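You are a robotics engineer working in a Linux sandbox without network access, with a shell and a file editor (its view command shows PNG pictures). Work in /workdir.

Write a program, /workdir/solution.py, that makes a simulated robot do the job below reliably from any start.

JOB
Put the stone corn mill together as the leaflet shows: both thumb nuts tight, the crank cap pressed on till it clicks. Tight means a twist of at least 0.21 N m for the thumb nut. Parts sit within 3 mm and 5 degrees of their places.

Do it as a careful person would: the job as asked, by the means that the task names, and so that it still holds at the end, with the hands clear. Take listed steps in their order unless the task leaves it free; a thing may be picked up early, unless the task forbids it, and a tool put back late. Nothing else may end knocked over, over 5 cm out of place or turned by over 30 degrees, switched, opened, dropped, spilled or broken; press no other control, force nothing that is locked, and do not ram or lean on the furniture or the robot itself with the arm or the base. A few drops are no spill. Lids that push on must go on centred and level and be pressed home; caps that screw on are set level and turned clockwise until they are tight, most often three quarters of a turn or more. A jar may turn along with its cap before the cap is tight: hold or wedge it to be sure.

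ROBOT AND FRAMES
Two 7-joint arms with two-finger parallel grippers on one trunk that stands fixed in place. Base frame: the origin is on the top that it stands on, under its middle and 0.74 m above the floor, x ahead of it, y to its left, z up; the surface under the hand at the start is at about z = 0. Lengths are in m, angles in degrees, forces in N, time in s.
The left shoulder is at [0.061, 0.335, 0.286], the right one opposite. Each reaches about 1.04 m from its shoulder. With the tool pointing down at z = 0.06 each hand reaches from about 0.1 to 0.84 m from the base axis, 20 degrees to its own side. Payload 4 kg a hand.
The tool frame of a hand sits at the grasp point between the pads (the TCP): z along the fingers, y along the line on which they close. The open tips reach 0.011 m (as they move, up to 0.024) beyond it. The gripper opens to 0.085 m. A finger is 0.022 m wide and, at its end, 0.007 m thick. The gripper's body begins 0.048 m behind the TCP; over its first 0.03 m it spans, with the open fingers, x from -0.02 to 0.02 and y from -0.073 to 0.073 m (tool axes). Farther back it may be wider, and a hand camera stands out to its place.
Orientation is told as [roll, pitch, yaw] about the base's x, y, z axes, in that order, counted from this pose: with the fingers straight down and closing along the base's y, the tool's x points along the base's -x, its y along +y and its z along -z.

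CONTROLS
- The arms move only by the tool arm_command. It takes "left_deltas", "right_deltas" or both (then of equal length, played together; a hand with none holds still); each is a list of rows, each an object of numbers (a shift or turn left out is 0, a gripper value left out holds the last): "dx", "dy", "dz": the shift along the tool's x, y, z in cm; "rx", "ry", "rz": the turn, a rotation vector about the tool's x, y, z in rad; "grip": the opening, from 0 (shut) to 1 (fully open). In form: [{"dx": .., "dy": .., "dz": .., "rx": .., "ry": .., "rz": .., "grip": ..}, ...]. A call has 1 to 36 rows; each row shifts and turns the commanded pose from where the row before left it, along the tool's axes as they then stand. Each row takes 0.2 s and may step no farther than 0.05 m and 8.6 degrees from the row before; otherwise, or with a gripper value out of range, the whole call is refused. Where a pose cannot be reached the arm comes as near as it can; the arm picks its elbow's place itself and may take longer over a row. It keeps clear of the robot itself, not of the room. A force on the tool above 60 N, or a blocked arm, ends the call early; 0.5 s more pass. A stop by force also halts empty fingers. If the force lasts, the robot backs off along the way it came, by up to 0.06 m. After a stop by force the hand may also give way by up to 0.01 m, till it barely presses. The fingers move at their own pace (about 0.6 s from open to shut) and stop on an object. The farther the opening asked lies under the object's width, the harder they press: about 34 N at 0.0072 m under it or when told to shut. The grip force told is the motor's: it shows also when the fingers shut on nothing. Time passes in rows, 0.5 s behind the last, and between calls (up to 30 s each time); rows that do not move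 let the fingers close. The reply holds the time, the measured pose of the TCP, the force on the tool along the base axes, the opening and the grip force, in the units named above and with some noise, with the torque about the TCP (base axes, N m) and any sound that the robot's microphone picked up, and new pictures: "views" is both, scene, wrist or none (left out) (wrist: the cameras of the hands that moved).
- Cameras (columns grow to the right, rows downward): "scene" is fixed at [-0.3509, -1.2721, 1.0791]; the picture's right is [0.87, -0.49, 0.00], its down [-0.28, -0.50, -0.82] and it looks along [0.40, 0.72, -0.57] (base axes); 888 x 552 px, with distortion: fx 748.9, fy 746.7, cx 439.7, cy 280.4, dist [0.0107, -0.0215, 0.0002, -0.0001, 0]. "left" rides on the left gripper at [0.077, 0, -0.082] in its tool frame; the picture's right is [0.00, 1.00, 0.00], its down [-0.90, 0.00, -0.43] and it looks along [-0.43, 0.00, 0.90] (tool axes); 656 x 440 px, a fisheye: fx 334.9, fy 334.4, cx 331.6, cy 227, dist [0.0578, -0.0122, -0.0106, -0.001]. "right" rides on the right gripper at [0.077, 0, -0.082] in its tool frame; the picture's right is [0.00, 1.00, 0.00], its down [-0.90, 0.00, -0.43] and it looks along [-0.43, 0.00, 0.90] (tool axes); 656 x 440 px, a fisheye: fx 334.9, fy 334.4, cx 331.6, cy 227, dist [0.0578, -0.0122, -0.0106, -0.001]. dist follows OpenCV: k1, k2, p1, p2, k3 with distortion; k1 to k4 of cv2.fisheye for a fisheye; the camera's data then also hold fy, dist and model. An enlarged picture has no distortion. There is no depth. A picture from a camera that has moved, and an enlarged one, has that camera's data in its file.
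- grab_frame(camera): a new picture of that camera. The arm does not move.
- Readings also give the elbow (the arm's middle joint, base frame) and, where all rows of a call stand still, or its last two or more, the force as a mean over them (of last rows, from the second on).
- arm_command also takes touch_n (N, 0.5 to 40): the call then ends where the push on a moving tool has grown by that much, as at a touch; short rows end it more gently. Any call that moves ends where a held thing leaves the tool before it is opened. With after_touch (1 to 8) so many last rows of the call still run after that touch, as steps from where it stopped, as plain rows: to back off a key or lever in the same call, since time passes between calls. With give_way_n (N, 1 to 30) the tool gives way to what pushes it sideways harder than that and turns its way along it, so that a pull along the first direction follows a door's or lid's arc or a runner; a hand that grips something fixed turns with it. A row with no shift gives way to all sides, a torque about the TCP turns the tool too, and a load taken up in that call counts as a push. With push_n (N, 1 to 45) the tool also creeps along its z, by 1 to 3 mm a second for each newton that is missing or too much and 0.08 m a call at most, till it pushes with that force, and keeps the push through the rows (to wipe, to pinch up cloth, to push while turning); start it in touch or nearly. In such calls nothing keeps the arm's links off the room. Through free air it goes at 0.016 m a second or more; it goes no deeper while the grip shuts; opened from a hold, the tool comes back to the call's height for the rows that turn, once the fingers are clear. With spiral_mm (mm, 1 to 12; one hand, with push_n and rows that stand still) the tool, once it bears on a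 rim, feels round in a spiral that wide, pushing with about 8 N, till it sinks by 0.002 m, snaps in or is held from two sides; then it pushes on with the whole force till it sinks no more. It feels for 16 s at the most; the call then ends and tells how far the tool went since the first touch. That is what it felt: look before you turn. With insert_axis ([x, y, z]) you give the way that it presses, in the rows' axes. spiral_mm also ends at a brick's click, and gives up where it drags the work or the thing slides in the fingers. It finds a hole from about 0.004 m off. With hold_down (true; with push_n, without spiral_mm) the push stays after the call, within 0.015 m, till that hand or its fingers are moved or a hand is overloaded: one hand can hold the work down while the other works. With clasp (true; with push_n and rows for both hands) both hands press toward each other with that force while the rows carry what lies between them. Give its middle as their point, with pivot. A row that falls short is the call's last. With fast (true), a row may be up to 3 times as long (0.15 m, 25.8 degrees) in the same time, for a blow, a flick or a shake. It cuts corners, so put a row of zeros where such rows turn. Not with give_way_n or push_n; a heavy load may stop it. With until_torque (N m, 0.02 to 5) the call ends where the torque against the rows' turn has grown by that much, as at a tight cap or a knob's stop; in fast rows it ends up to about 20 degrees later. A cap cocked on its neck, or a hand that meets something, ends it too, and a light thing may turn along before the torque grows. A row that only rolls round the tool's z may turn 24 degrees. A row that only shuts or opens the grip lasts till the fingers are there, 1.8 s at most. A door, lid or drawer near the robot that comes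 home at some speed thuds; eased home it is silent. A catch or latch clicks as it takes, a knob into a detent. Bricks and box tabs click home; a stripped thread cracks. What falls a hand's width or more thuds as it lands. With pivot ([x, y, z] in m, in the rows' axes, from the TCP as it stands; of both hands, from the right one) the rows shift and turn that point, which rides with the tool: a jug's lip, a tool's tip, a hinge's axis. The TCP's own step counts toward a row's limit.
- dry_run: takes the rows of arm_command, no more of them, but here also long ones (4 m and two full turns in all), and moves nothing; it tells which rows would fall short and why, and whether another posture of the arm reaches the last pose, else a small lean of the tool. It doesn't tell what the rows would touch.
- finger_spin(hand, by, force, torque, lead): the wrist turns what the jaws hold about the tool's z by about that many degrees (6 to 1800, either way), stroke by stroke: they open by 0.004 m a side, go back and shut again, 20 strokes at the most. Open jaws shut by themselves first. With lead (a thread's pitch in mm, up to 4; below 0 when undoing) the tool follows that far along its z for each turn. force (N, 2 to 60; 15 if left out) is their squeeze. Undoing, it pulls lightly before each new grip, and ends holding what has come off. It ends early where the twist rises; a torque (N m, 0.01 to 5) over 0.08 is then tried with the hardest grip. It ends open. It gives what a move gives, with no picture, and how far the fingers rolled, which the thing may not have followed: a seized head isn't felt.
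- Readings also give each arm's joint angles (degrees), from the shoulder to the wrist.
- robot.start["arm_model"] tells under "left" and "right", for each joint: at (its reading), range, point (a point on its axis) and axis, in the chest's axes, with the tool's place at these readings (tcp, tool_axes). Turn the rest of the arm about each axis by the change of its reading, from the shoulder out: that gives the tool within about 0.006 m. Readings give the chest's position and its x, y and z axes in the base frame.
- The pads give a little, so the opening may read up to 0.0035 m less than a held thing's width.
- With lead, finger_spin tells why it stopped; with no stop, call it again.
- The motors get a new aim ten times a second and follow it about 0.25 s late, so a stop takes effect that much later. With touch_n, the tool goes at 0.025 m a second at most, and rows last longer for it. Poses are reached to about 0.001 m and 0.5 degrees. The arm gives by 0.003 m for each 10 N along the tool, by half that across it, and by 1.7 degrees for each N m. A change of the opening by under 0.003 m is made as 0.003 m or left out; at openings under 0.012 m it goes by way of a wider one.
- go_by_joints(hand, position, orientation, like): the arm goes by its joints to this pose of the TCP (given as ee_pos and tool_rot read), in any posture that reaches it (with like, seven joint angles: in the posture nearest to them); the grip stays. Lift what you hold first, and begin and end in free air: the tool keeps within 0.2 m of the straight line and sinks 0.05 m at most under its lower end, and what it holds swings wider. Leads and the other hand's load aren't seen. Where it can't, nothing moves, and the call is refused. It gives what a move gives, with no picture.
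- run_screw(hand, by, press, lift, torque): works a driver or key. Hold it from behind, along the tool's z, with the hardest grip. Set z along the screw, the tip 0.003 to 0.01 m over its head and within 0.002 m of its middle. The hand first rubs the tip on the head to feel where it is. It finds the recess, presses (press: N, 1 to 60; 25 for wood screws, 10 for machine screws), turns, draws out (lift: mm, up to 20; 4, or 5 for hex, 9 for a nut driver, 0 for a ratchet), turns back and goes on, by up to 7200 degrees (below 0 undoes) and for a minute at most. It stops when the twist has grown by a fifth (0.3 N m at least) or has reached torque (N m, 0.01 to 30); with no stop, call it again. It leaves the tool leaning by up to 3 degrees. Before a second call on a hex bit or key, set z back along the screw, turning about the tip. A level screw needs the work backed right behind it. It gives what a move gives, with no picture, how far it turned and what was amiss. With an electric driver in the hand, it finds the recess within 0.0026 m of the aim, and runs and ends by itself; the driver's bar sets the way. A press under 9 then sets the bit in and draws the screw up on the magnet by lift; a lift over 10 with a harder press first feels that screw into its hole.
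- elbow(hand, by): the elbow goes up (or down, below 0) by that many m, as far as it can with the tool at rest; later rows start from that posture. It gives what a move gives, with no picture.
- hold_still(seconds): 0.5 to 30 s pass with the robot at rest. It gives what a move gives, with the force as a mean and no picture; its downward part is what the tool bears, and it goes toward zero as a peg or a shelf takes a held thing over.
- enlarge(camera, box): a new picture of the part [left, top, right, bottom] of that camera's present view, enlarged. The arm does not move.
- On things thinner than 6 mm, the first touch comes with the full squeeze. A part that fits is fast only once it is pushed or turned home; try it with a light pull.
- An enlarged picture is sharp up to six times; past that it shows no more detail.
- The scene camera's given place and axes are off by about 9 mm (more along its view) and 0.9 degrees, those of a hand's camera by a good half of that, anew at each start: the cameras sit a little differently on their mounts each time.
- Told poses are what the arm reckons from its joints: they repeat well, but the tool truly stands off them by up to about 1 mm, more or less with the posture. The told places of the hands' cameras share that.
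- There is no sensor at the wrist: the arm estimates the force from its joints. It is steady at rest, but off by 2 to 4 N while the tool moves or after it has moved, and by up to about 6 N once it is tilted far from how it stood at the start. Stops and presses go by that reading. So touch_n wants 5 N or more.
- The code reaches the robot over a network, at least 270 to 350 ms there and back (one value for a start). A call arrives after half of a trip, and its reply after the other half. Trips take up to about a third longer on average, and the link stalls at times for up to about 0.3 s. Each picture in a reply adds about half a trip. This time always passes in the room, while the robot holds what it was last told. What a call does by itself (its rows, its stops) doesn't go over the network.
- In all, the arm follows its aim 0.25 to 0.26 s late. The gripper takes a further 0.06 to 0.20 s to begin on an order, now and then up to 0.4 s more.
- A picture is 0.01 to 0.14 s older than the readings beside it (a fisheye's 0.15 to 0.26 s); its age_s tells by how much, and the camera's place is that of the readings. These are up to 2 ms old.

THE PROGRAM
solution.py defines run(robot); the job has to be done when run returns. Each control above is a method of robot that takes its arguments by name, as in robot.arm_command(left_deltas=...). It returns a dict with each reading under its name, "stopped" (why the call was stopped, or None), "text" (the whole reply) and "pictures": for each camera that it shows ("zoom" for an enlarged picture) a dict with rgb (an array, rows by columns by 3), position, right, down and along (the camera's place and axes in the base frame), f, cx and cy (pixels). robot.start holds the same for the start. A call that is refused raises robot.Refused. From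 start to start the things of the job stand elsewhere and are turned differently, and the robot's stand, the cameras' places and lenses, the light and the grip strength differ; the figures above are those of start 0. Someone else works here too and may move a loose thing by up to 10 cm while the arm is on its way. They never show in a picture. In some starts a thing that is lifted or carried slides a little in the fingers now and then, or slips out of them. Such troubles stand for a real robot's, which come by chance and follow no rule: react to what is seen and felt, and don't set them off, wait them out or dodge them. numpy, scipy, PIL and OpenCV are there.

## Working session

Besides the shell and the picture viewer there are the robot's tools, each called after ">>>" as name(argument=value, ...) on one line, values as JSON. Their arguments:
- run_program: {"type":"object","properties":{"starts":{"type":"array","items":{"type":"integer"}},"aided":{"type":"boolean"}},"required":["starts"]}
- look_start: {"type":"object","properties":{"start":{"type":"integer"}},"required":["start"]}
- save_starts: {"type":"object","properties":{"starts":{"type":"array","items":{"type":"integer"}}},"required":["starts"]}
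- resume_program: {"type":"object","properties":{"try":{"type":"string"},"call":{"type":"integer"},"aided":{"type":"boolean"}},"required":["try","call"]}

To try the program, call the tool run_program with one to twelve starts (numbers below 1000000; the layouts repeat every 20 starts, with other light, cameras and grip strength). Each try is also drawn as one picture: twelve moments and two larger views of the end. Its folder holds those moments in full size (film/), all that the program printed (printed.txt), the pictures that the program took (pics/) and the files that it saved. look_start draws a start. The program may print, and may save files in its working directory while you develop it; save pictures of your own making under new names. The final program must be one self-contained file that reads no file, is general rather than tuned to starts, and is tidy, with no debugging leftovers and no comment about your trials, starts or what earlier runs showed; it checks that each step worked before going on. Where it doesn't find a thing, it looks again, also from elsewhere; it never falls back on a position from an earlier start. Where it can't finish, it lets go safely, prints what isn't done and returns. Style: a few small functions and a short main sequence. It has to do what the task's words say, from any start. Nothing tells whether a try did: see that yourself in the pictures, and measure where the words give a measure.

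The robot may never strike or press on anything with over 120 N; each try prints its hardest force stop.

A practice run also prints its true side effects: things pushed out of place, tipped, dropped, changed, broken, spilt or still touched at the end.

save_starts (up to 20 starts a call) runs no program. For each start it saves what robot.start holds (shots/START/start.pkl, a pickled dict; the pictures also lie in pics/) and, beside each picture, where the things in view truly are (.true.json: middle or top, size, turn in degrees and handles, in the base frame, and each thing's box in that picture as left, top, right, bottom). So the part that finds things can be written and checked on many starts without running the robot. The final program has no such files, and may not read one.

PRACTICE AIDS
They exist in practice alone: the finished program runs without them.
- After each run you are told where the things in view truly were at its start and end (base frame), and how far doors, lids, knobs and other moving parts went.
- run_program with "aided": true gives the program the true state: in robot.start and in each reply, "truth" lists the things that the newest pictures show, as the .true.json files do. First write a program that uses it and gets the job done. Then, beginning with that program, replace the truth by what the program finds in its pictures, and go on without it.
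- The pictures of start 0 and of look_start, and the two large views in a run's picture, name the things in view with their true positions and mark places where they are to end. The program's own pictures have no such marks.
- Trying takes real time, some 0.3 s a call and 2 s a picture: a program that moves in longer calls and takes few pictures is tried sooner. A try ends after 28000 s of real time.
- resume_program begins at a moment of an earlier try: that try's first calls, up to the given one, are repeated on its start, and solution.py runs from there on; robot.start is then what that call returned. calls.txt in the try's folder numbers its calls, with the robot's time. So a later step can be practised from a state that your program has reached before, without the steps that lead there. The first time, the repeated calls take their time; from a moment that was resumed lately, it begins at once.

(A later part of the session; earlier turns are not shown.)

```bash
cd /workdir && cat src/f_*.py; ls src
```

```text
# ------------------------------------------------------------------ looking round

def find_foot(views):
    return Survey(views).find(PLATE, (RED, PLATE[0]), [(upright((0, 0, BOARD), yaw), 1) for yaw in range(-20, 21, 5)])


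def park(bench, hand):
    """Take a hand out of the way, with the elbow up."""
    rest = tool((0.40, hand.sign * 0.40 - 0.08 + 0.5 * bench.mill[1, 3], 0.34), 0)
    if norm((hand.pose - rest)[:3, 3]) > 0.01:
        bench.travel(hand, rest)
    if abs(hand.read('joint angles')[2]) > 25:
        hand.swing(rest)


def take_turn(bench, hand):
    """Make room for one hand to work."""
    for other in bench.hands:
        if other is not hand or abs(hand.read('joint angles')[2]) > 45:
            park(bench, other)


def calibrate(bench, hand):
    """Find the foot exactly, and the camera's true place on the hand, from views all round the foot."""
    take_turn(bench, hand)
    bench.travel(hand, tool(apply(bench.mill, (0, 0, 0.24)), 0))
    views = [hand.look()]
    hand.mill = find_foot(views)
    if hand.mill is None:
        raise Trouble('the foot is not where it seemed to be')
    for y, turn in ((None, 0), (-STUD, 0), (0, -80), (STUD, 0), (0, 80)):
        if y is not None:
            at = apply(hand.mill, (0, y * hand.sign / 1000, 0.165))
            bench.travel(hand, tool(at, bearing(at - hand.shoulder) + turn))
            views += [hand.look([solid], hand.mill, 0.012) for solid in FOOT if solid.at[1] * y * hand.sign >= 0]
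        mount, mill = hand.mount, hand.mill
        values, quality = fit(FOOT, views, lambda v, view: inv(view.tool @ mount @ frame(v[:3], v[3:6]))
                              @ mill @ upright((*v[6:8], 0), v[8]), [0.005] * 3 + [0.6] * 3 + [0.01, 0.01, 3], 0.015)
        hand.mount, hand.mill = mount @ frame(values[:3], values[3:6]), mill @ upright((*values[6:8], 0), values[8])
        note('calibrate', quality, values[:3] * 1000, values[3:6], hand.mill[:3, 3] * 1000, heading(hand.mill))
    if quality < 0.3:
        raise Trouble('the foot was not recognised')
    bench.mill = hand.mill


def set_up(bench):
    """Find the foot, from elsewhere if need be, and get to know both cameras."""
    for x in (0.36, 0.28, 0.46):
        for hand in bench.hands[::-1]:
            hand.swing(tool((x, 0.3 * hand.sign - 0.03, 0.34), 0))
        bench.mill = find_foot([hand.look() for hand in bench.hands])
        if bench.mill is not None:
            break
    else:
        raise Trouble('the mill foot was not found')
    for hand in bench.hands[::-1]:
        bench.parts[1].pose = bench.mill @ frame((*np.array(HOLDER) / 1000, 0))
        calibrate(bench, hand)


def scan(bench, x, height):
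    """Views all along the board."""
    views = []
    for hand in sorted(bench.hands, key=lambda hand: hand.sign * hand.pose[1, 3]):
        take_turn(bench, hand)
        hand.set_fingers(0.085)
        for y in (0.04, 0.19, 0.34):
            bench.travel(hand, tool(apply(bench.mill, (x, hand.sign * y, height)), 0))
            views.append(hand.look())
    return views


def survey(bench):
    """Look for the loose parts, and also from elsewhere if one is missing; returns the views."""
    views = []
    for x, height in ((-0.01, 0.28), (0.06, 0.32), (-0.07, 0.28)):
        views += scan(bench, x, height)
        bench.identify(views)
        if all(part.pose is not None for part in bench.parts):
            break
    return views


def locate(hand, shape, pose, turns=(0,), reach=0.008, least=0.4):
    """The exact pose of a thing that rests near that pose, perhaps turned, or None."""
    guesses, margin = [pose @ upright((0, 0, 0), turn) for turn in turns], reach + 0.004
    if lying(pose):
        middle, margin = apply(pose, skin(shape)).mean(0), 0.024
        guesses = [upright(middle + slide * pose[:3, 2], turn) @ frame(-middle) @ pose for slide, turn
                   in product((0, 0.007, -0.007, 0.014, -0.014), (0, 5, -5, 10, -10, 15, -15))]
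    found, quality = settle(shape, [hand.look(shape, pose, margin)], guesses, reach)
    note('locate', quality, (found - pose)[:2, 3] * 1000, wrap(heading(found) - heading(pose)))
    return found if quality > least else None


def seated(hand, part, seat, least=0.35):
    """The part's pose if the camera shows it down on its seat, or None."""
    droop = frame(turn=(0, PLAY * (part.name == 'crank'), 0))
    guesses = [seat @ upright((0, 0, 0), turn) @ droop for turn in part.turns]
    found, quality = refine(part.shape, [hand.look(part.shape, guesses[0], 0.008)], guesses, seat,
                            [0.002, 0.002, 0.002, 1, 1, 3], 0.005)
    off = (found - seat)[:3, 3]
    note('seated', quality, (inv(hand.mill) @ found)[:3, 3] * 1000 - np.array(part.seat) * (0, 1, 1), turn_of(inv(guesses[0]) @ found))
    return found if quality > least and abs(off[2]) < 0.003 and norm(off[:2]) < 0.005 else None


# ------------------------------------------------------------------ handling

class Load:
    """A part in a hand."""

    def __init__(self, bench, part, grip, hand, hold):
        """Look at the part closely and close the fingers on it."""
        self.bench, self.part, self.hand = bench, part, hand
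        self.width, self.wobble = grip.width / 1000, grip.wobble
        take_turn(bench, hand)
        hand.set_fingers(self.width + 2 * GAPE)
        rise = 0.06 if lying(part.pose) else 0.03 + max(skin(part.shape)[:, 2].max(), 0.038) - grip.at[2] / 1000
        back = frame(way_up(part.pose) * rise)
        bench.travel(hand, back @ part.pose @ hold)
        pose = locate(hand, part.toppled[0] if part.toppled and lying(part.pose) else part.shape, part.pose, part.turns)
        if pose is None:
            raise Missing(f'the {part.name} is not where it was')
        part.pose = pose
        hand.go(back @ pose @ hold)
        if hand.move(pose @ hold, touch_n=10):
            raise Missing(f'something is in the way of the fingers at the {part.name}')
        hand.set_fingers(0)
        self.grasped = self.held = inv(hand.pose) @ pose  # the part in the tool's frame, at first and at present
        self.held[1, 3] = inv(hold)[1, 3]
        self.check(Missing)
        bench.load = self

    @property
    def pose(self):
        return self.hand.pose @ self.held

    def above(self, place):
        return self.pose[2, 3] - place[2, 3]

    def check(self, trouble=Trouble):
        if abs(self.hand.read('width') - self.width + 0.0005) > min(0.004, self.width * 0.6):
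            raise trouble(f'the {self.part.name} is not in the fingers')

    def inspect(self):
        """See how the part sits in the fingers, as it may have slid in them; False if that cannot be made out."""
        self.check()
        hand, shape, pose = self.hand, self.part.shape, self.hand.pose @ self.grasped
        pads = hand.pose @ frame((0, 0, tip(self.width) - 0.005))
        spare = apply(pose, skin(shape))[:, 2].max() - pads[2, 3]
        shifts = list(product(np.arange(0, max(spare, 0.006), 0.005), self.wobble, self.wobble))
        guesses = [pads @ frame(turn=(droop, 0, 0)) @ inv(pads) @ raised(pose, -slide) @ upright((0, 0, 0), turn)
                   for slide, droop, turn in shifts]
        found, quality = refine(shape, [hand.look(shape, pose, 0.012)], guesses, pads,
                                [0.001, 0.0005, 0.0015, max(1, *self.wobble), 4, 3], 0.005,
                                [0.04 * any(shift) + 4 * shift[0] for shift in shifts])
        note('in hand', quality, (inv(pads) @ found @ inv(pose) @ pads)[:3, 3] * 1000, turn_of(inv(pads) @ found @ inv(pose) @ pads))
        if quality > 0.18:
            self.held = inv(hand.pose) @ found
        return quality > 0.18

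    def carry(self, place):
        self.hand.go(raised(self.hand.aim, 0.045 if self.part.name == 'spindle' else 0.02), step=0.01)
        self.bench.travel(self.hand, place @ inv(self.held), self)

    def line_up(self, place):
        self.hand.go(raised(place, self.above(place)) @ inv(self.held))

    def sink(self, place):
        """Straight down, until it touches."""
        self.hand.move(raised(self.hand.aim, -self.above(place) - 0.06), step=0.003, touch_n=7)
        note('above', self.above(place) * 1000)
        self.check()

    def release(self, place, rise):
        self.hand.set_fingers(self.width + 2 * GAPE)
        self.part.pose, self.bench.load = place, None
        self.hand.move(raised(self.hand.pose, rise))

    def put_down(self, place):
        self.carry(raised(place, 0.1 if self.part.name == 'spindle' else 0.03))
        self.inspect()
        self.line_up(place)
        self.sink(place)
        self.release(place, 0.05)


def ways_out(bench, part):
    """Grips and places for moving a part into the open; one that lies is stood up, or else turned so that it can be."""
    grip = part.spare or part.grip
    if not lying(part.pose):
        yield grip, bench.free_places(part)
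        return
    points, obstacles, places = skin(part.shape), bench.obstacles(but=part), bench.free_places(part, 25)[::2]
    slanted = SideGrip((*grip.at[:2], points[:, 2].max() * 1000 - 8), grip.width, (40, 50, -40, -50, -60))
    yield slanted, places
    middle, spot = apply(part.pose, points).mean(0), apply(places[0], points).mean(0)
    turned = [upright((*spot[:2], middle[2]), turn) @ frame(-middle) @ part.pose for turn in range(0, 360, 45)]
    yield SideGrip(slanted.at, grip.width, (90, -90)), [
        pose for pose in turned if bench.clearance(apply(pose, points), obstacles) > 0.004
        and bench.choose(part, slanted, lambda hand: places, pose)]


def move_out(bench, part):
    """Move a part to where it is easier to take."""
    for grip, places in ways_out(bench, part):
        plan = bench.choose(part, grip, lambda hand: places)
        if plan:
            return Load(bench, part, grip, *plan[:2]).put_down(plan[2])
    raise Missing(f'there is no way to take the {part.name}')


def fetch(bench, part):
    """Take a part in its proper grip, after moving it into the open if need be; returns it and its seat."""
    twins = [twin for twin in bench.parts if twin.name == part.name and not twin.home and twin.pose is not None]
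    if not twins:
        raise Missing(f'the {part.name} was not found')
    for _ in range(4):
        for twin in twins:
            part.pose, twin.pose = twin.pose, part.pose
            plan = bench.choose(part, part.grip, lambda hand: seats(part, hand.mill))
            if plan:
                return Load(bench, part, part.grip, *plan[:2]), plan[2]
        move_out(bench, part)
        twins = [part]
    raise Missing(f'the {part.name} cannot be taken as it has to be')


# ------------------------------------------------------------------ the job

def twist(hand, goal, pace):
    """Turn what the fingers hold and let go; returns the twist (N m) that it took in the end."""
    stopped = hand.follow([hand.aim] + hand.line(hand.aim, goal, 0.01, pace), until_torque=HARD)
    holding = hand.read('moment')[2]
    hand.set_fingers(0.036)
    note('twist', holding, hand.read('moment')[2])
    return HARD if 'torque' in stopped else holding - hand.read('moment')[2]


def tighten(load, seat):
    """Run a nut down its stud in half turns, then go on in short, slow strokes until it is tight."""
    hand, middle = load.hand, bearing(seat[:3, 3] - load.hand.shoulder)

    def holding(gap, turn):
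        return seat @ upright((0, 0, max(gap, 0)), middle + turn - heading(seat @ inv(load.held))) @ inv(load.held)

    gap, down, twists = load.above(seat), False, []
    load.bench.load = None  # once on the thread it cannot be put back
    for stroke in range(60):
        start = wrap(heading(hand.pose) - middle)
        end, pace = (start - 45, 1.5) if down else (-90, 8)
        torque = twist(hand, holding(gap - PITCH * (start - end) / 360, end), pace)
        gap -= PITCH * (start - wrap(heading(hand.pose) - middle)) / 360
        note('stroke', gap * 1000, torque)
        if down:
            twists.append(torque)
        if twists.count(HARD) >= 5 or (len(twists) >= 14 and max(twists) > TIGHT):  # weak fingers need many strokes
            return
        down = down or gap < -0.0005 or (gap < 0.002 and torque > TIGHT)
        hand.go(holding(gap, 90 - 9 * (stroke % 4) * down))  # the grip falls on other ribs each time
        hand.set_fingers(0)
        load.check()
    raise Trouble('the thumb nut does not get tight')


def press_home(hand):
    """Press on the cap, harder and harder, until it clicks."""
    for force in (16, 24, 32):
        hand.send([{}] * 8, push_n=force)
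        if set(hand.sounds) - {'thud'}:
            return
    raise Trouble('the cap did not click')


def way_on(bench, hand, part, seat):
    """The seat, lined up with the spindle for the parts that fit it closely."""
    spindle = seats(bench.parts[1], hand.mill)[0]
    if part.name in ('crank', 'cap'):
        hand.go(hand.aim @ frame((0, 0.03, 0)))  # the part would hide the spindle's head
        shape, turns = (HEAD, bench.parts[1].turns) if part.name == 'crank' else (HEAD[1:], (0,))
        head = locate(hand, shape, spindle, turns, 0.005, 0.3)
        spindle = seat if head is None else head
    elif part.name != 'lower stone':
        return seat
    turn = wrap(heading(spindle) - heading(seat), 90) if part.yaws else 0
    return upright((*spindle[:2, 3], seat[2, 3]), heading(seat) + turn)


def slide_on(load, seat, hover):
    """Slide a part down as far as it goes; where it catches, look again and feel for the way."""
    hand, part = load.hand, load.part
    rest = 0.0105 if part.name == 'thumb nut' else 0.003
    for attempt in range(4):
        if not load.inspect() and not part.retaken:
            part.retaken = True
            raise Trouble(f'the {part.name} has shifted in the fingers')
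        way = way_on(load.bench, hand, part, seat)
        load.line_up(way)
        load.sink(way)
        if load.above(seat) > rest:
            load.inspect()
        if load.above(seat) > rest and attempt and part.name != 'hopper':  # that would turn in its grip
            hand.send([{}], push_n=10, spiral_mm=4, insert_axis=(-hand.pose[2, :3]).tolist())
            load.sink(way)
        if load.above(seat) <= rest:
            return
        hand.move(raised(hand.pose, -load.above(hover)), step=0.005)
    raise Trouble(f'the {part.name} does not go down')


def fit_part(bench, part):
    """One step of the leaflet."""
    load, seat = fetch(bench, part)
    hand, hover = load.hand, raised(seat, part.entry / 1000 + 0.03)
    load.carry(hover)
    hand.sounds.clear()
    slide_on(load, seat, hover)
    if part.name == 'thumb nut':
        tighten(load, seat)
    if part.name == 'cap':
        press_home(hand)
    part.home, bench.load = True, None
    if part.name in ('lower stone', 'upper stone', 'crank', 'cap'):
        hand.move(raised(seat, load.above(seat)) @ inv(load.held))
    load.release(seat, -load.above(hover))
    if seated(hand, part, seat) is None:
        raise Trouble(f'the {part.name} does not show on its seat')


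def point_crank(bench, crank):
    """Turn the crank, and the spindle with it, until it points as the leaflet shows."""
    plan = bench.choose(crank, crank.grip, lambda hand: seats(crank, hand.mill))
    if plan is None:
        raise Trouble('the crank is out of reach')
    hand, hold, seat = plan
    take_turn(bench, hand)
    for _ in range(3):
        hand.set_fingers(crank.grip.width / 1000 + 2 * GAPE)
        bench.travel(hand, raised(seat @ hold, 0.055))
        pose = seated(hand, crank, seat)
        if pose is None:
            raise Trouble('the crank does not show on its seat')
        off = wrap(heading(seat) - heading(pose))
        if abs(off) < 2 or hand.move(seat @ hold, touch_n=10):
            return
        hand.set_fingers(0)
        hand.move(*[seat @ upright((0, 0, 0), turn) @ hold for turn in (off + np.sign(off) * PLAY, off)])


def let_go(bench):
    """Put back what a hand still holds, open the fingers and draw them clear."""
    load = bench.load
    if load:
        load.hand.send([{}] * 4)
        load.width, place = load.hand.read('width'), load.part.pose
        if load.width < 0.001:
            load.part.pose = load.pose
        elif leaning(place):
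            load.put_down(upright(bench.free_places(load.part)[0][:3, 3], heading(load.pose)))
        else:
            load.put_down(place)
    bench.load = None
    for hand in bench.hands:
        hand.set_fingers(hand.read('width') + 2 * GAPE)
        clear = raised(hand.pose, max(0.28 - hand.pose[2, 3], 0))
        hand.move(clear)
        hand.move(tool(clear[:3, 3], heading(clear)))  # a slanted hand may not get as high


def recover(bench, part):
    """After a mishap: empty the hands, and see whether the part is on its seat all the same."""
    let_go(bench)
    was_home, part.home = part.home, False
    for hand in bench.hands:
        seat = seats(part, hand.mill)[0]
        if norm((hand.pose - seat)[:2, 3]) < 0.07 and (was_home or part.name not in ('thumb nut', 'cap')):
            hand.set_fingers(0.085)
            hand.go(raised(hand.pose, 0.25 - hand.pose[2, 3]))
            if seated(hand, part, seat, 0.35 if was_home else 0.55) is not None:
                part.pose, part.home = seat, True


def leads(bench, part):
    """After a mishap, the poses in which to look for a part: upright on the board, or else fallen over."""
    recover(bench, part)
    if not part.home:
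        near = (bench.mill if part.pose is None else part.pose)[:3, 3]
        views = survey(bench)
        yield part.pose
        yield from bench.fallen(part, near, views[:12] + scan(bench, 0.04, 0.3))


def follow_up(bench, part, poses):
    """Fit a part from the first of these poses in which it is to be had; True once it is home."""
    for part.pose in poses:
        try:
            fit_part(bench, part)
            break
        except Missing as trouble:
            print(trouble)
            let_go(bench)
    return part.home


def persist(bench, part):
    """Do a step, and set about it anew after a mishap."""
    for mishaps in range(5):
        try:
            if follow_up(bench, part, leads(bench, part) if mishaps else [part.pose]):
                return
        except Trouble as trouble:
            print(trouble)
    raise Trouble(f'gave up on the {part.name}')


def withdraw(bench):
    """Leave the work with empty hands, and take them out of the way."""
    try:
        let_go(bench)
        for hand in bench.hands if bench.mill is not None else []:
            park(bench, hand)
    except Trouble as trouble:
        print(trouble)


def run(robot):
    bench = Bench(robot)
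    try:
        set_up(bench)
        survey(bench)
        for part in bench.parts:
            persist(bench, part)
        point_crank(bench, bench.parts[-2])
        print('the mill is assembled')
    except Trouble as trouble:
        undone = [part.name for part in bench.parts if not part.home] or ['pointing the crank']
        print(f'{trouble}; not done:', ', '.join(undone))
    withdraw(bench)
a_geom.py
b_shapes.py
c_vision.py
c_xsurvey.py
d_hand.py
e_plan.py
f_job.py
y_debug.py
```

```bash
cd /workdir && cat src/g_*.py src/h_*.py
```

```text
cat: 'src/g_*.py': No such file or directory
cat: 'src/h_*.py': No such file or directory
```

```bash
cd /workdir && cat m15.py; echo ------; cat m14.py; echo -----; cat src/y_debug.py; ls runs | tail -30
```

```text
import random
def persist(bench, part):
    for mishaps in range(3):
        try:
            if follow_up(bench, part, leads(bench, part) if mishaps else [part.pose]):
                return
        except Trouble as trouble:
            print(trouble)
    raise Trouble(f'gave up on the {part.name}')
_fit = fit_part
def topple(b, part):
    state = {'n': 0}
    def trial(bench, part):
        note('===== trial', part.name); save_state(bench, CALLS[0])
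        if state['n'] == 0:
            state['n'] = 1
            keep = part.pose; part.pose = keep @ frame(turn=(90, 0, 0)); spots = bench.free_places(part, 10); part.pose = keep
            ob, pts = bench.obstacles(but=part), skin(part.shape); plan = None
            places = [s @ frame((0, 0, 0.014), (r, 0, 0)) for s in spots for r in (50, -50)]
            places = [p for p in places if bench.clearance(apply(p, pts), ob) > 0.02]; random.shuffle(places)
            grip = Grip((82, 0, 26), 26, (25, -25), (90, 270))
            for k in range(0, len(places), 4):
                plan = bench.choose(part, grip, lambda hand: places[k:k + 4])
                if plan: break
            if not plan:
                part.home = True; log('RESULT cannot topple'); return
            load = Load(bench, part, grip, *plan[:2]); hand = load.hand
            load.carry(plan[2])
            hand.set_fingers(0.045); hand.send([{}] * 5); part.pose = load.pose; bench.load = None
            raise Trouble('toppled (forced)')
        load, seat = fetch(bench, part)
        load.put_down(part.pose); part.home = True; log('RESULT', part.name, 'taken in its proper grip')
    global fit_part
    fit_part = trial
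    try: persist(b, part)
    except Trouble as t:
        log('RESULT', t); let_go(b)
    fit_part = _fit; part.home = False
def run(robot):
    b = Bench(Spy(robot)); random.seed(int(robot.start['left_ee_pos'][0] * 1e4) + int(robot.start['right_ee_pos'][1] * 1e4))
    set_up(b); survey(b)
    try:
        topple(b, b.parts[10])
    except Trouble as t:
        log('RESULT', t)
    except Exception:
        log(traceback.format_exc()); raise
    withdraw(b)
    for t in b.hands[0].robot.grab_frame(camera='scene')['truth']: log('END', t['name'], t['centre'], 'yaw', t['yaw'], 'tilt', t['tilt'])
------

def persist(bench, part):
    for mishaps in range(3):
        try:
            if follow_up(bench, part, leads(bench, part) if mishaps else [part.pose]):
                return
        except Trouble as trouble:
            print(trouble)
    raise Trouble(f'gave up on the {part.name}')
_fit = fit_part
def topple(b, part):
    state = {'n': 0}
    def trial(bench, part):
        note('===== trial', part.name); save_state(bench, CALLS[0])
        load, seat = fetch(bench, part); hand = load.hand
        if state['n'] == 0:
            state['n'] = 1
            hand.go(raised(hand.aim, 0.02), step=0.01)
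            sides = sorted((1, -1), key=lambda s: hand.strain(aloft(hand.aim @ frame(turn=(0, s * 30, 0)))))
            hand.move(hand.aim @ frame(turn=(0, sides[0] * 30, 0)))
            hand.set_fingers(0.06); hand.send([{}] * 5); part.pose = load.pose; bench.load = None
            raise Trouble('toppled (forced)')
        load.put_down(part.pose); part.home = True; log('RESULT', part.name, 'taken in its proper grip')
    global fit_part
    fit_part = trial
    try: persist(b, part)
    except Trouble as t:
        log('RESULT', t); let_go(b)
    fit_part = _fit; part.home = False
def run(robot):
    b = Bench(Spy(robot)); random.seed(int(robot.start['left_ee_pos'][0] * 1e4) + int(robot.start['right_ee_pos'][1] * 1e4))
    set_up(b); survey(b)
    try:
        topple(b, b.parts[4])
    except Trouble as t:
        log('RESULT', t)
    except Exception:
        log(traceback.format_exc()); raise
    withdraw(b)
    for t in b.hands[0].robot.grab_frame(camera='scene')['truth']: log('END', t['name'], t['centre'], 'yaw', t['yaw'], 'tilt', t['tilt'])
-----


# ================================================================== development only
import pickle, os, time, json, builtins, traceback
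from PIL import Image
np.set_printoptions(precision=2, suppress=True, linewidth=220)
CALLS, TRUTH = [0], {}
def log(*a, end='\n'):
    with open('log.txt', 'a') as f: builtins.print(*a, file=f, end=end)
def print(*a):
    log('PRINT', *a); builtins.print(*a)
def note(*a):
    log('   ', *[np.round(np.array(x, float), 2).tolist() if not isinstance(x, str) and x is not None else x for x in a])
_call = Hand.call
def call(self, control, **k):
    aim = self.aim; s = _call(self, control, **k); CALLS[0] += 1
    d = ((self.pose[:3, 3] - aim[:3, 3]) * 1000).round(1).tolist()
    r = self.reply
    rows = k.get(self.side + '_deltas', [])
    opts = {a: b for a, b in k.items() if not a.endswith('deltas') and a not in ('like', 'position', 'orientation', 'hand', 'insert_axis')}
    if rows and 'grip' in rows[0]: opts['grip'] = round(rows[0]['grip'] * 85, 1)
    extra = {a: b for a, b in r.items() if not a.startswith(('left', 'right', 'chest', 'stopped')) and a not in ('text', 'clock', 'pictures', 'truth', 'stopped', 'arm_model')}
    log(f"#{CALLS[0]} t{r['clock']:.0f} {self.side[0]} {'' if control == 'arm_command' else control}{opts or ''} p{(self.read('ee_pos') * 1000).round(1).tolist()} d{d} F{self.read('ft_force').round().astype(int).tolist()} w{self.read('width') * 1000:.1f} ey{self.read('elbow')[1] - (self.mill[1, 3] if self.mill is not None else 0):.2f} q{self.read('joint angles').round().astype(int).tolist()} {(s or '')[:150].replace('the force on the tool changed by as much as was asked; the commanded pose now lies on the row', 'TOUCH')} {extra or ''}")
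    if 'push_n' in k: log('    TEXT', [l for l in r['text'].split('\n') if not l.startswith(('left', 'right', 'chest', 'clock'))])
    return s
Hand.call = call
class Spy:
    def __init__(self, robot): self.robot = robot
    def __getattr__(self, name):
        f = getattr(self.robot, name)
        if not callable(f) or isinstance(f, type): return f
        def g(**k):
            r = f(**k); Spy.last = r; return r
        return g
_look = Hand.look
def look(self, *a, **k):
    n = CALLS[0]; v = _look(self, *a, **k)
    if CALLS[0] == n: CALLS[0] += 1
    v.n, v.side, v.width, v.truth = CALLS[0], self.side, float(self.read('width')), Spy.last.get('truth', [])
    pickle.dump(dict(v.lens, tool=v.tool, side=self.side, mount=self.mount, width=v.width, n=v.n, truth=v.truth), open(f'v{v.n:03d}.pkl', 'wb'))
    return v
Hand.look = look
NAMES = {'TUBE': 'feed worm', 'PAN': 'masa pan', 'SPINDLE': 'mill spindle', 'HEAD': 'mill spindle', 'LOWER': 'lower millstone', 'UPPER': 'upper millstone', 'WORM': 'feed worm', 'SLEEVE': 'spacer sleeve', 'HOPPER': 'mill hopper', 'NUT': 'thumb nut', 'CRANK': 'mill crank', 'CAP': 'crank cap'}
MID = {'TUBE': 29, 'PAN': 15, 'SPINDLE': 84.5, 'HEAD': 84.5, 'LOWER': 17, 'UPPER': 17.5, 'WORM': 29, 'SLEEVE': 18, 'HOPPER': 23, 'NUT': 8.5, 'CRANK': 22, 'CAP': 8}
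_refine = refine
def refine(shape, views, guesses, axes, slack, reach, handicaps=0):
    found, q = _refine(shape, views, guesses, axes, slack, reach, handicaps)
    if len(views) > 1: return found, q
    v = views[0]
    im = v.lens['rgb'].copy(); pose = inv(v.tool @ v.mount) @ found
    for u in v.trace(shape, pose)[1]: cv2.circle(im, (int(u[0] * 8), int(u[1] * 8)), 7, (0, 255, 255), -1, cv2.LINE_AA, 3)
    Image.fromarray(im).save(f'o{v.n:03d}.jpg', quality=88)
    name = [k for k, s in globals().items() if s is shape and k.isupper()]
    pickle.dump(dict(shape=name, pose=pose, guesses=guesses, axes=axes, q=q, slack=slack, reach=reach), open(f'f{v.n:03d}.pkl', 'wb'))
    log(f'    (o{v.n:03d})', end='')
    if name and name[0] in NAMES:
        mid = apply(found, (0.041 * (name[0] == 'CRANK'), 0, MID[name[0]] / 1000))
        ts = [t for t in v.truth if t['name'] == NAMES[name[0]]]
        if ts:
            t = min(ts, key=lambda t: norm(t['centre'] - mid)); log(f" [true-seen {((t['centre'] - mid) * 1000).round(1).tolist()} tilt {t['tilt']} yaw {t['yaw']:.0f} seen {heading(found):.0f}]", end='')
    return found, q
def save_state(bench, name):
    pickle.dump(dict(calls=CALLS[0], mill=bench.mill, poses=[(p.pose, p.home) for p in bench.parts], hands=[(h.mount, h.mill) for h in bench.hands], lens=[h.lens.lens for h in bench.hands]), open(f'state_{name}.pkl', 'wb'))
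    log(f'== state {name} after call {CALLS[0]}')
def load_state(robot, path):
    s = pickle.load(open(path, 'rb'))
    robot.start['pictures'] = dict(zip(('left', 'right'), s['lens']))
    bench = Bench(Spy(robot)); bench.mill = s['mill']; CALLS[0] = s['calls']
    for p, x in zip(bench.parts, s['poses']): p.pose, p.home = x
    for h, x in zip(bench.hands, s['hands']): h.mount, h.mill = x
    return bench
_fit_part = fit_part
def fit_part(bench, part):
    note('=====', part.name); save_state(bench, CALLS[0]); _fit_part(bench, part)
_recover = recover
def recover(bench, part):
    for t in bench.hands[0].robot.grab_frame(camera='scene').get('truth', []):
        if part.name.split()[-1] in t['name']: log('NOW', t['name'], t['centre'], 'yaw', t['yaw'], 'tilt', t['tilt'])
    CALLS[0] += 1; note('===== recover', part.name); save_state(bench, CALLS[0]); _recover(bench, part)
_run = run
def run(robot):
    try:
        _run(Spy(robot))
        if 'truth' in robot.start:
            for t in robot.grab_frame(camera='scene')['truth']: log('END', t['name'], t['centre'], 'yaw', t['yaw'], 'tilt', t['tilt'])
    except Exception:
        log(traceback.format_exc()); raise
045_start515
045_start516
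045_start517
045_start518
045_start519
045_start520
045_start521
045_start522
045_start523
046_start521
047_start540
047_start541
047_start542
047_start543
047_start544
047_start545
047_start546
047_start547
047_start548
047_start549
047_start550
047_start551
048_start560
048_start561
048_start562
048_start564
048_start565
048_start567
048_start569
048_start571
```

```bash
cd /workdir && for s in 560 561; do echo "=== $s"; f=$(find runs/048_start$s -name log.txt); sed -n '/toppled (forced)/,$p' $f | grep -v 'fallen\|found\|^END' | cut -c1-210 | tail -60; done
```

```text
=== 560
#174 t496 r go_by_joints p[399.8, -500.1, 339.6] d[-0.1, -0.1, -0.6] F[0, -1, 0] w85.1 ey-0.32 q[-24, 10, 3, 90, 0, 81, 27]  
#175 t497 l {'grip': 85.0} p[398.8, 300.3, 338.8] d[-0.1, 0.1, -0.8] F[1, -2, 0] w84.7 ey0.38 q[-1, 4, -6, 96, 0, 80, -6]  
#176 t501 l  p[361.0, -0.1, 292.1] d[-1.0, -0.1, 0.1] F[0, 0, 0] w84.7 ey0.29 q[33, 21, -20, 84, 7, 76, -54]  
#178 t505 l  p[361.3, 149.8, 291.8] d[-0.4, -0.2, -0.2] F[0, -2, 1] w84.7 ey0.36 q[16, 8, -16, 101, 2, 71, -33]  
#180 t509 l  p[361.2, 300.1, 291.8] d[-0.3, 0.1, -0.2] F[1, -1, 1] w84.7 ey0.37 q[1, 1, -5, 108, 0, 71, -5]  
    ===== trial crank
== state 181 after call 181
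#182 t542 l  p[400.3, 299.8, 339.7] d[0.3, -0.2, -0.3] F[0, -1, 1] w84.7 ey0.37 q[1, 4, -4, 96, 0, 80, -5]  
#183 t543 r {'grip': 36.0} p[399.9, -500.1, 339.5] d[0.1, -0.1, -0.5] F[0, -1, 0] w36.3 ey-0.32 q[-24, 10, 3, 90, 0, 81, 27]  
#184 t549 r  p[513.9, -74.6, 110.0] d[1.9, -0.6, 0.0] F[-1, 0, 0] w36.3 ey-0.23 q[14, 43, -27, 86, 22, 56, 63]  
    (o185) [true-seen [-39.5, -7.8, -10.0] tilt 87 yaw -86 seen -58]    locate 0.36 [2.86, 0.56] 11.91
PRINT the crank is not where it was
#186 t552 l {'grip': 85.0} p[400.2, 300.0, 339.7] d[0.1, 0.1, -0.2] F[0, -1, 1] w84.7 ey0.37 q[1, 4, -4, 96, 0, 80, -5]  
#187 t553 l  p[400.2, 300.0, 339.7] d[0.0, 0.0, 0.0] F[0, -1, 1] w84.7 ey0.37 q[1, 4, -4, 96, 0, 80, -5]  
#188 t554 l  p[400.2, 300.0, 339.7] d[0.0, 0.0, 0.0] F[0, -1, 1] w84.7 ey0.37 q[1, 4, -4, 96, 0, 80, -5]  
#189 t556 r {'grip': 48.3} p[513.9, -74.6, 110.1] d[0.0, 0.0, 0.1] F[-1, 0, 0] w48.5 ey-0.23 q[14, 43, -27, 86, 22, 56, 63]  
#190 t558 r  p[512.3, -74.6, 280.0] d[-1.6, 0.0, 0.0] F[0, 0, 0] w48.5 ey-0.25 q[13, 33, -31, 70, 17, 80, 68]  
#191 t559 r  p[514.8, -74.7, 279.5] d[0.9, -0.1, -0.5] F[0, 0, 2] w48.5 ey-0.25 q[13, 34, -31, 70, 17, 81, 68]  
#192 t561 r {'grip': 85.0} p[514.8, -74.7, 279.5] d[0.6, -0.1, -0.3] F[1, 0, 2] w85.1 ey-0.25 q[13, 34, -31, 70, 17, 81, 68]  
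#193 t566 r  p[411.9, -80.1, 311.6] d[-0.2, -0.2, -0.4] F[0, 0, 0] w85.1 ey-0.23 q[29, 18, -9, 85, 3, 78, -38]  
#195 t569 r  p[412.2, -229.9, 312.0] d[-0.2, 0.0, 0.0] F[2, -1, 0] w85.1 ey-0.28 q[13, 9, -3, 96, 0, 75, -16]  
#197 t573 r  p[412.8, -379.8, 311.5] d[0.2, 0.1, -0.5] F[0, -1, 1] w85.1 ey-0.30 q[-3, 7, 6, 98, -1, 75, 9]  
#199 t576 r  p[400.7, -499.6, 339.7] d[0.7, 0.4, -0.3] F[0, 1, 0] w85.1 ey-0.31 q[-16, 10, 13, 90, -2, 81, 29]  
#200 t577 l {'grip': 85.0} p[400.3, 299.8, 339.6] d[0.1, -0.2, -0.1] F[0, -1, 1] w84.7 ey0.37 q[1, 5, -4, 96, 0, 80, -6]  
#201 t582 l  p[411.2, -0.2, 311.5] d[-0.8, -0.3, -0.5] F[0, 0, 1] w84.7 ey0.28 q[33, 25, -16, 74, 7, 81, -48]  
#203 t585 l  p[411.3, 149.7, 312.0] d[-0.4, -0.4, 0.0] F[-1, -1, 0] w84.7 ey0.35 q[17, 13, -13, 91, 3, 76, -30]  
#205 t589 l  p[411.4, 299.7, 312.6] d[-0.1, -0.4, 0.6] F[0, -1, 0] w84.7 ey0.38 q[0, 7, -5, 98, 1, 75, -5]  
    ===== trial crank
== state 206 after call 206
#207 t618 l {'grip': 38.0} p[411.4, 299.7, 312.5] d[-0.1, -0.3, 0.3] F[0, -1, 0] w38.5 ey0.38 q[0, 7, -5, 98, 1, 75, -5]  
#208 t623 l  p[477.7, -155.9, 101.2] d[0.9, 1.0, -1.4] F[-1, -2, -1] w38.5 ey0.08 q[68, 49, 3, 85, 55, 44, -110]  
    (o209) [true-seen [0.1, -0.2, -0.3] tilt 87 yaw -86 seen -87]    locate 0.61 [1.05, -0.77] 0.4
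#210 t630 l  p[478.3, -157.8, 102.5] d[-0.1, 0.1, -0.1] F[-1, -2, 1] w38.5 ey0.08 q[68, 50, 2, 85, 54, 45, -109]  
#211 t633 l {'touch_n': 10} p[479.4, -158.8, 56.0] d[1.0, -0.9, 13.4] F[-1, -3, 0] w38.5 ey0.06 q[68, 54, 3, 84, 57, 42, -114] stopped in row 2 (left hand): TOUCH's line, as far along as th 
PRINT something is in the way of the fingers at the crank
#212 t634 l {'grip': 50.5} p[479.9, -158.0, 56.8] d[0.5, 0.8, 0.8] F[1, -5, 2] w50.3 ey0.06 q[68, 54, 3, 84, 57, 42, -114]  
#213 t637 l  p[477.1, -156.5, 279.8] d[-2.8, 1.5, -0.2] F[-2, -2, 0] w50.3 ey0.15 q[64, 36, -3, 74, 45, 62, -89]  
#214 t639 l  p[479.8, -158.8, 280.4] d[-0.1, -0.8, 0.4] F[0, -1, 1] w50.3 ey0.13 q[46, 54, -17, 27, 14, 100, -57]  
#215 t640 r {'grip': 85.0} p[400.6, -499.6, 339.7] d[0.4, 0.3, -0.2] F[0, 0, 0] w85.1 ey-0.31 q[-16, 10, 13, 90, -2, 81, 29]  
#216 t642 r  p[400.7, -499.6, 339.7] d[0.1, 0.0, 0.0] F[-1, 0, 0] w85.1 ey-0.31 q[-16, 10, 13, 90, -2, 81, 29]  
#217 t643 r  p[400.6, -499.6, 339.7] d[0.0, 0.0, 0.0] F[-1, 0, 0] w85.1 ey-0.31 q[-16, 10, 13, 90, -2, 81, 29]  
    ===== trial crank
== state 217 after call 217
#218 t654 l {'grip': 38.0} p[479.9, -158.6, 280.4] d[0.0, -0.3, 0.3] F[0, -1, 1] w38.5 ey0.13 q[46, 54, -17, 27, 14, 100, -57]  
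#219 t657 l  p[480.8, -157.4, 243.6] d[-9.7, 0.7, 141.0] F[1, -1, 0] w38.5 ey0.09 q[48, 68, -19, 4, 16, 116, -19]  
PRINT the left arm did not get where it was to go
RESULT gave up on the crank
#220 t658 l {'grip': 50.5} p[481.0, -157.2, 243.5] d[0.2, 0.2, -0.1] F[1, -1, 0] w50.3 ey0.09 q[48, 68, -19, 4, 16, 116, -19]  
#221 t660 l  p[480.1, -156.4, 251.6] d[-0.9, 0.8, -28.4] F[0, 0, 0] w50.3 ey0.08 q[48, 68, -19, 1, 16, 118, -18]  
#222 t662 l  p[480.8, -156.9, 279.5] d[-0.2, 0.3, -0.5] F[1, -1, -1] w50.3 ey0.14 q[44, 54, -21, 28, 16, 100, -23]  
#223 t663 r {'grip': 85.0} p[400.7, -499.5, 339.7] d[0.1, 0.1, 0.0] F[-1, 0, 0] w85.1 ey-0.31 q[-16, 10, 13, 90, -2, 81, 29]  
#224 t664 r  p[400.7, -499.5, 339.7] d[0.0, 0.0, 0.0] F[-1, 0, 0] w85.1 ey-0.31 q[-16, 10, 13, 90, -2, 81, 29]  
#225 t665 r  p[400.7, -499.5, 339.7] d[0.0, 0.0, 0.0] F[-1, 0, 0] w85.1 ey-0.31 q[-16, 10, 13, 90, -2, 81, 29]  
#226 t667 l {'grip': 62.3} p[480.9, -157.0, 279.5] d[-0.0, 0.1, -0.3] F[1, -1, -1] w62.5 ey0.14 q[44, 54, -21, 28, 16, 100, -23]  
#227 t668 l  p[481.1, -156.8, 280.5] d[0.2, 0.2, 0.5] F[0, 0, -1] w62.5 ey0.14 q[44, 54, -21, 28, 16, 100, -23]  
#228 t669 l  p[481.1, -156.8, 280.4] d[0.2, 0.2, 0.4] F[0, 0, -1] w62.5 ey0.14 q[44, 54, -21, 28, 16, 100, -23]  
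#229 t670 r {'grip': 85.0} p[400.7, -499.6, 339.7] d[0.0, -0.1, 0.0] F[-1, 0, 0] w85.1 ey-0.31 q[-16, 10, 13, 90, -2, 81, 29]  
#230 t672 r  p[400.6, -499.6, 339.7] d[-0.1, 0.0, 0.0] F[-1, 0, 0] w85.1 ey-0.31 q[-16, 10, 13, 90, -2, 81, 29]  
#231 t673 r  p[400.6, -499.6, 339.7] d[-0.1, 0.0, 0.0] F[-1, 0, 0] w85.1 ey-0.31 q[-16, 10, 13, 90, -2, 81, 29]  
#232 t678 l  p[398.8, 299.5, 339.4] d[-1.2, -0.5, -0.6] F[0, -2, 0] w62.5 ey0.38 q[-3, 4, -9, 96, 1, 80, -6]  
=== 561
#133 t380 l  p[311.6, 250.8, 292.0] d[-0.4, 0.6, -0.0] F[2, 0, 0] w84.7 ey0.45 q[37, -5, 18, 114, 2, 71, -20]  
#135 t383 l  p[400.0, 275.7, 340.2] d[0.0, 0.6, 0.2] F[0, 0, 0] w84.7 ey0.41 q[31, 4, 24, 96, -2, 80, -6]  
#136 t384 r {'grip': 85.0} p[400.7, -525.1, 340.3] d[0.0, 0.0, 0.0] F[0, 0, 0] w85.3 ey-0.28 q[-27, 11, 4, 88, -1, 81, 31]  
#137 t389 r  p[312.6, -130.3, 292.6] d[0.7, -0.5, 0.6] F[0, -1, 1] w85.3 ey-0.24 q[11, 5, -29, 105, 2, 71, -41]  
#139 t393 r  p[312.7, -280.1, 292.6] d[0.8, -0.3, 0.6] F[0, 1, 1] w85.3 ey-0.24 q[-4, -5, -13, 114, -1, 71, -9]  
#141 t396 r  p[312.6, -429.9, 292.0] d[0.8, -0.1, -0.0] F[0, 0, 1] w85.3 ey-0.24 q[-16, -4, 6, 113, 0, 71, 21]  
    ===== trial crank
== state 142 after call 142
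#143 t429 r {'grip': 36.0} p[312.6, -429.8, 292.0] d[0.5, 0.0, -0.0] F[1, 0, 1] w36.4 ey-0.24 q[-16, -4, 6, 113, 0, 71, 21]  
#144 t434 r  p[178.1, -67.9, 110.1] d[0.1, 0.1, 0.1] F[1, 0, 1] w36.4 ey-0.15 q[39, 21, -34, 131, 21, 34, 16]  
    (o145) [true-seen [-20.8, -13.4, -10.0] tilt 87 yaw -82 seen -75]    locate 0.34 [2.06, 7.93] 0.18
PRINT the crank is not where it was
#146 t437 l {'grip': 85.0} p[399.9, 275.7, 340.2] d[-0.1, 0.4, 0.1] F[0, 0, 0] w84.7 ey0.41 q[31, 4, 24, 96, -2, 80, -6]  
#147 t438 l  p[399.9, 275.7, 340.2] d[0.0, 0.0, 0.0] F[0, 0, 0] w84.7 ey0.41 q[31, 4, 24, 96, -2, 80, -6]  
#148 t439 l  p[399.9, 275.7, 340.2] d[0.0, 0.0, 0.0] F[0, 0, 0] w84.7 ey0.41 q[31, 4, 24, 96, -2, 80, -6]  
#149 t441 r {'grip': 48.4} p[178.1, -67.9, 110.2] d[0.1, 0.1, 0.2] F[1, 0, 1] w48.3 ey-0.15 q[39, 21, -33, 131, 21, 33, 16]  
#150 t443 r  p[178.3, -67.9, 279.9] d[0.2, 0.0, -0.1] F[1, 0, -1] w48.3 ey-0.25 q[25, 0, -40, 112, 0, 68, 39]  
#151 t444 r  p[178.2, -67.9, 279.7] d[0.1, 0.0, -0.3] F[2, 0, -1] w48.3 ey-0.25 q[25, 0, -40, 112, 1, 68, 39]  
#152 t446 r {'grip': 85.0} p[178.4, -68.0, 279.7] d[0.3, -0.1, -0.2] F[2, 0, -1] w85.3 ey-0.25 q[25, 0, -40, 112, 0, 68, 40]  
#153 t451 r  p[362.4, -129.1, 311.7] d[0.5, 0.7, -0.3] F[0, -1, 0] w85.3 ey-0.23 q[16, 10, -21, 96, 4, 76, -38]  
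#155 t454 r  p[362.2, -279.5, 311.9] d[0.3, 0.3, -0.1] F[1, 1, 0] w85.3 ey-0.25 q[-1, 1, -10, 105, 0, 74, -10]  
#157 t458 r  p[362.0, -429.6, 311.7] d[0.2, 0.2, -0.3] F[0, 1, 1] w85.3 ey-0.25 q[-15, 2, 4, 104, 0, 74, 18]  
#159 t461 r  p[400.1, -524.6, 339.6] d[0.1, 0.3, -0.4] F[1, 0, 0] w85.3 ey-0.28 q[-23, 11, 9, 88, -2, 81, 32]  
#160 t462 l {'grip': 85.0} p[400.0, 275.6, 340.2] d[0.1, -0.1, 0.0] F[0, 0, 0] w84.7 ey0.41 q[31, 4, 24, 96, -2, 80, -6]  
#161 t467 l  p[362.6, -49.9, 311.6] d[0.7, -0.1, -0.4] F[0, 0, 0] w84.7 ey0.27 q[59, 24, 13, 75, -5, 81, -47]  
#163 t470 l  p[362.2, 99.9, 311.4] d[0.3, -0.3, -0.6] F[0, -1, 0] w84.7 ey0.37 q[50, 10, 15, 95, -2, 75, -34]  
#165 t474 l  p[362.3, 250.5, 312.0] d[0.3, 0.3, 0.0] F[1, -1, 0] w84.7 ey0.42 q[36, 1, 22, 105, 0, 74, -14]  
    ===== trial crank
== state 166 after call 166
#167 t503 l {'grip': 38.0} p[362.3, 250.4, 311.9] d[0.2, 0.1, -0.1] F[1, -1, 0] w38.4 ey0.42 q[36, 1, 22, 105, 0, 74, -14]  
#168 t510 l  p[167.5, -154.0, 102.8] d[0.7, 0.1, -0.7] F[0, 1, 1] w38.4 ey0.12 q[88, 45, -11, 89, 40, 65, 47]  
    (o169) [true-seen [1.4, -0.9, -0.3] tilt 87 yaw -82 seen -82]    locate 0.64 [-1.62, -2.72] -4.77
#170 t517 l  p[158.7, -154.8, 102.8] d[0.8, 0.1, -0.7] F[2, 1, 0] w38.4 ey0.13 q[89, 44, -12, 92, 42, 62, 48]  
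#171 t520 l {'touch_n': 10} p[158.8, -154.7, 43.4] d[0.9, 0.2, -0.1] F[2, -1, 0] w38.4 ey0.10 q[91, 50, -9, 93, 45, 56, 43]  
#172 t522 l {'grip': 0.0} p[158.7, -154.7, 43.5] d[0.5, 0.1, 0.1] F[2, -1, 0] w25.8 ey0.10 q[91, 50, -9, 93, 45, 56, 43]  
#173 t523 l  p[158.6, -155.0, 64.0] d[0.2, -0.2, 0.5] F[2, 2, -1] w25.8 ey0.11 q[90, 48, -10, 93, 44, 58, 45]  
#174 t529 l  p[203.5, -150.5, 79.7] d[2.4, 1.4, 0.1] F[-2, 7, 0] w25.8 ey0.22 q[31, 76, -45, 63, -6, 83, 122]  
#175 t530 l  p[203.0, -149.7, 80.2] d[1.9, 2.2, 0.6] F[-2, 12, 4] w25.8 ey0.22 q[31, 76, -45, 63, -6, 84, 122]  
PRINT the left arm did not get where it was to go
RESULT gave up on the crank
#176 t532 l  p[202.5, -149.6, 79.8] d[-0.5, 0.1, -0.4] F[-2, 12, -1] w25.8 ey0.22 q[31, 76, -45, 63, -6, 84, 122]  
#177 t533 l  p[201.0, -153.2, 99.3] d[-1.8, -3.5, -0.8] F[-4, 0, -5] w25.8 ey0.21 q[32, 76, -45, 60, -7, 87, 120]  
#178 t534 l  p[201.5, -150.4, 100.3] d[-1.3, -0.7, 0.2] F[-2, 1, -2] w25.8 ey0.21 q[32, 75, -45, 61, -6, 87, 121]  
RESULT the left arm did not get where it was to go
#179 t536 l  p[201.3, -150.5, 100.3] d[-0.2, -0.1, 0.0] F[-2, 1, -2] w25.8 ey0.21 q[32, 75, -45, 61, -6, 87, 121]  
#180 t538 l  p[201.0, -151.2, 120.5] d[-0.4, -0.8, 0.2] F[-1, 0, -2] w25.8 ey0.21 q[32, 73, -46, 61, -7, 88, 120]  
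#181 t543 l  p[158.4, -154.8, 73.3] d[-0.3, 0.1, -0.2] F[2, 1, -1] w25.5 ey0.11 q[90, 46, -9, 92, 42, 58, 47]  
    (o182) [true-seen [1.4, -0.9, 0.8] tilt 85 yaw -82 seen -83]    in hand 0.64 [0.42, -0.24, 1.39] [0.37, 3.42, 0.13]
#183 t545 l  p[157.2, -155.3, 70.7] d[-0.2, -0.3, 0.0] F[2, 0, -2] w25.5 ey0.11 q[93, 48, -8, 92, 44, 60, 44]  
#184 t548 l {'touch_n': 7} p[156.9, -155.4, 42.4] d[-0.4, -0.3, 58.1] F[2, 0, 1] w25.8 ey0.09 q[94, 51, -7, 92, 45, 58, 42] stopped in row 12 (left hand): TOUCH's line, as far along as t 
    above -1.57
#185 t550 l {'grip': 37.8} p[157.3, -154.3, 42.4] d[0.4, 1.1, 0.0] F[2, 0, 0] w37.7 ey0.09 q[93, 51, -7, 92, 45, 58, 42]  
#186 t551 l  p[157.6, -153.4, 92.5] d[0.3, 0.9, 0.1] F[1, 0, -1] w37.7 ey0.12 q[92, 46, -8, 91, 43, 63, 46]  
#187 t553 l {'grip': 49.7} p[157.6, -153.5, 92.3] d[0.2, 0.5, -0.1] F[1, 0, -1] w49.6 ey0.12 q[92, 46, -8, 91, 43, 63, 46]  
#188 t555 l  p[157.8, -152.4, 280.4] d[0.2, 1.1, 0.4] F[1, -1, -2] w49.6 ey0.20 q[90, 32, -12, 78, 38, 85, 62]  
#189 t558 l  p[157.7, -153.3, 280.4] d[0.1, 0.2, 0.4] F[1, -1, 1] w49.6 ey0.24 q[66, 28, -20, 77, 9, 77, 86]  
#190 t559 r {'grip': 85.0} p[400.1, -524.5, 339.7] d[0.1, 0.3, -0.2] F[1, 0, 0] w85.3 ey-0.28 q[-23, 11, 9, 88, -2, 81, 32]  
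#191 t560 r  p[400.1, -524.5, 339.7] d[0.0, 0.0, 0.0] F[1, 0, 0] w85.3 ey-0.28 q[-23, 11, 9, 88, -2, 81, 32]  
#192 t561 r  p[400.1, -524.5, 339.7] d[0.0, 0.0, 0.0] F[1, 0, 0] w85.3 ey-0.28 q[-23, 11, 9, 88, -2, 81, 32]  
#193 t568 l  p[399.8, 276.0, 339.7] d[-0.2, 0.9, -0.3] F[1, 0, 1] w49.6 ey0.41 q[27, 4, 20, 96, -2, 80, -7]  
```

```bash
cd /workdir && ls runs/048_start561 runs/048_start561/film | head -80; cat runs/048_start561/printed.txt; tail -22 runs/048_start561/log.txt; grep -n "choose" t4[0-7].py | head
```

```text
runs/048_start561:
calls.txt
f056.pkl
f089.pkl
f114.pkl
f145.pkl
f169.pkl
f182.pkl
film
film.png
log.txt
o056.jpg
o089.jpg
o114.jpg
o145.jpg
o169.jpg
o182.jpg
pics
printed.txt
solution.py
state_110.pkl
state_120.pkl
state_142.pkl
state_166.pkl
state_53.pkl
state_64.pkl
state_86.pkl
v003.pkl
v004.pkl
v007.pkl
v009.pkl
v010.pkl
v012.pkl
v013.pkl
v014.pkl
v016.pkl
v017.pkl
v019.pkl
v020.pkl
v021.pkl
v024.pkl
v026.pkl
v027.pkl
v029.pkl
v030.pkl
v031.pkl
v033.pkl
v034.pkl
v036.pkl
v037.pkl
v038.pkl
v041.pkl
v043.pkl
v045.pkl
v049.pkl
v051.pkl
v053.pkl
v056.pkl
v073.pkl
v075.pkl
v077.pkl
v082.pkl
v084.pkl
v086.pkl
v089.pkl
v098.pkl
v100.pkl
v102.pkl
v106.pkl
v108.pkl
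v110.pkl
v114.pkl
v130.pkl
v132.pkl
v134.pkl
v138.pkl
v140.pkl
v142.pkl
v145.pkl
v154.pkl
toppled (forced)
the crank is not where it was
the part slipped out of the fingers
the crank is not where it was
the left arm did not get where it was to go
#187 t553 l {'grip': 49.7} p[157.6, -153.5, 92.3] d[0.2, 0.5, -0.1] F[1, 0, -1] w49.6 ey0.12 q[92, 46, -8, 91, 43, 63, 46]  
#188 t555 l  p[157.8, -152.4, 280.4] d[0.2, 1.1, 0.4] F[1, -1, -2] w49.6 ey0.20 q[90, 32, -12, 78, 38, 85, 62]  
#189 t558 l  p[157.7, -153.3, 280.4] d[0.1, 0.2, 0.4] F[1, -1, 1] w49.6 ey0.24 q[66, 28, -20, 77, 9, 77, 86]  
#190 t559 r {'grip': 85.0} p[400.1, -524.5, 339.7] d[0.1, 0.3, -0.2] F[1, 0, 0] w85.3 ey-0.28 q[-23, 11, 9, 88, -2, 81, 32]  
#191 t560 r  p[400.1, -524.5, 339.7] d[0.0, 0.0, 0.0] F[1, 0, 0] w85.3 ey-0.28 q[-23, 11, 9, 88, -2, 81, 32]  
#192 t561 r  p[400.1, -524.5, 339.7] d[0.0, 0.0, 0.0] F[1, 0, 0] w85.3 ey-0.28 q[-23, 11, 9, 88, -2, 81, 32]  
#193 t568 l  p[399.8, 276.0, 339.7] d[-0.2, 0.9, -0.3] F[1, 0, 1] w49.6 ey0.41 q[27, 4, 20, 96, -2, 80, -7]  
END masa pan [0.42, 0.276, 0.027] yaw -126.0 tilt 0
END mill spindle [0.432, 0.075, 0.097] yaw -90.0 tilt 0
END lower millstone [0.227, 0.225, 0.029] yaw -90.0 tilt 0
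END upper millstone [0.227, 0.09, 0.03] yaw -90.0 tilt 0
END feed worm [0.475, -0.173, 0.041] yaw 57.0 tilt 0
END spacer sleeve [0.323, -0.343, 0.03] yaw -155.0 tilt 0
END spacer sleeve [0.173, -0.242, 0.03] yaw -36.0 tilt 0
END mill hopper [0.412, -0.352, 0.035] yaw -90.0 tilt 0
END mill crank [0.17, -0.113, 0.024] yaw -83.0 tilt 87
END thumb nut [0.214, -0.254, 0.021] yaw -92.0 tilt 0
END thumb nut [0.324, -0.409, 0.021] yaw -74.0 tilt 0
END crank cap [0.208, 0.007, 0.02] yaw -153.0 tilt 0
END red salsa jar [0.202, -0.585, 0.036] yaw -100.0 tilt 0
END green salsa jar [0.222, -0.675, 0.036] yaw -98.0 tilt 0
END masa flour box [0.242, -0.78, 0.038] yaw -7.0 tilt 0
t45.py:23:    pl=b.choose(c,c.grip,lambda h:seats(c,h.mill)); kind='proper'
t45.py:24:    if not pl: g,places=next(ways_out(b,c)); pl=b.choose(c,g,lambda h:places); kind='spare'
t46.py:40:        pl=b.choose(c,g,lambda h:places); print(g.tilts,len(places),pl and (pl[0].side,'take',pl[0].posture(c.pose@pl[1]).round(),'put',pl[0].posture(pl[2]@pl[1]).round(),pl[2][:3,3].round(3),round(heading(pl[2]))),time.time()-t)
t47.py:17:        pl=b.choose(c,g,lambda h:places); print(g.tilts,len(places),pl and (pl[0].side,'take',pl[0].posture(c.pose@pl[1]).round(),'put',pl[0].posture(pl[2]@pl[1]).round(),pl[2][:3,3].round(3),round(heading(pl[2]))),time.time()-t)
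t47.py:27:        plan = bench.choose(part, grip, lambda hand: places[k:k + 4])
```

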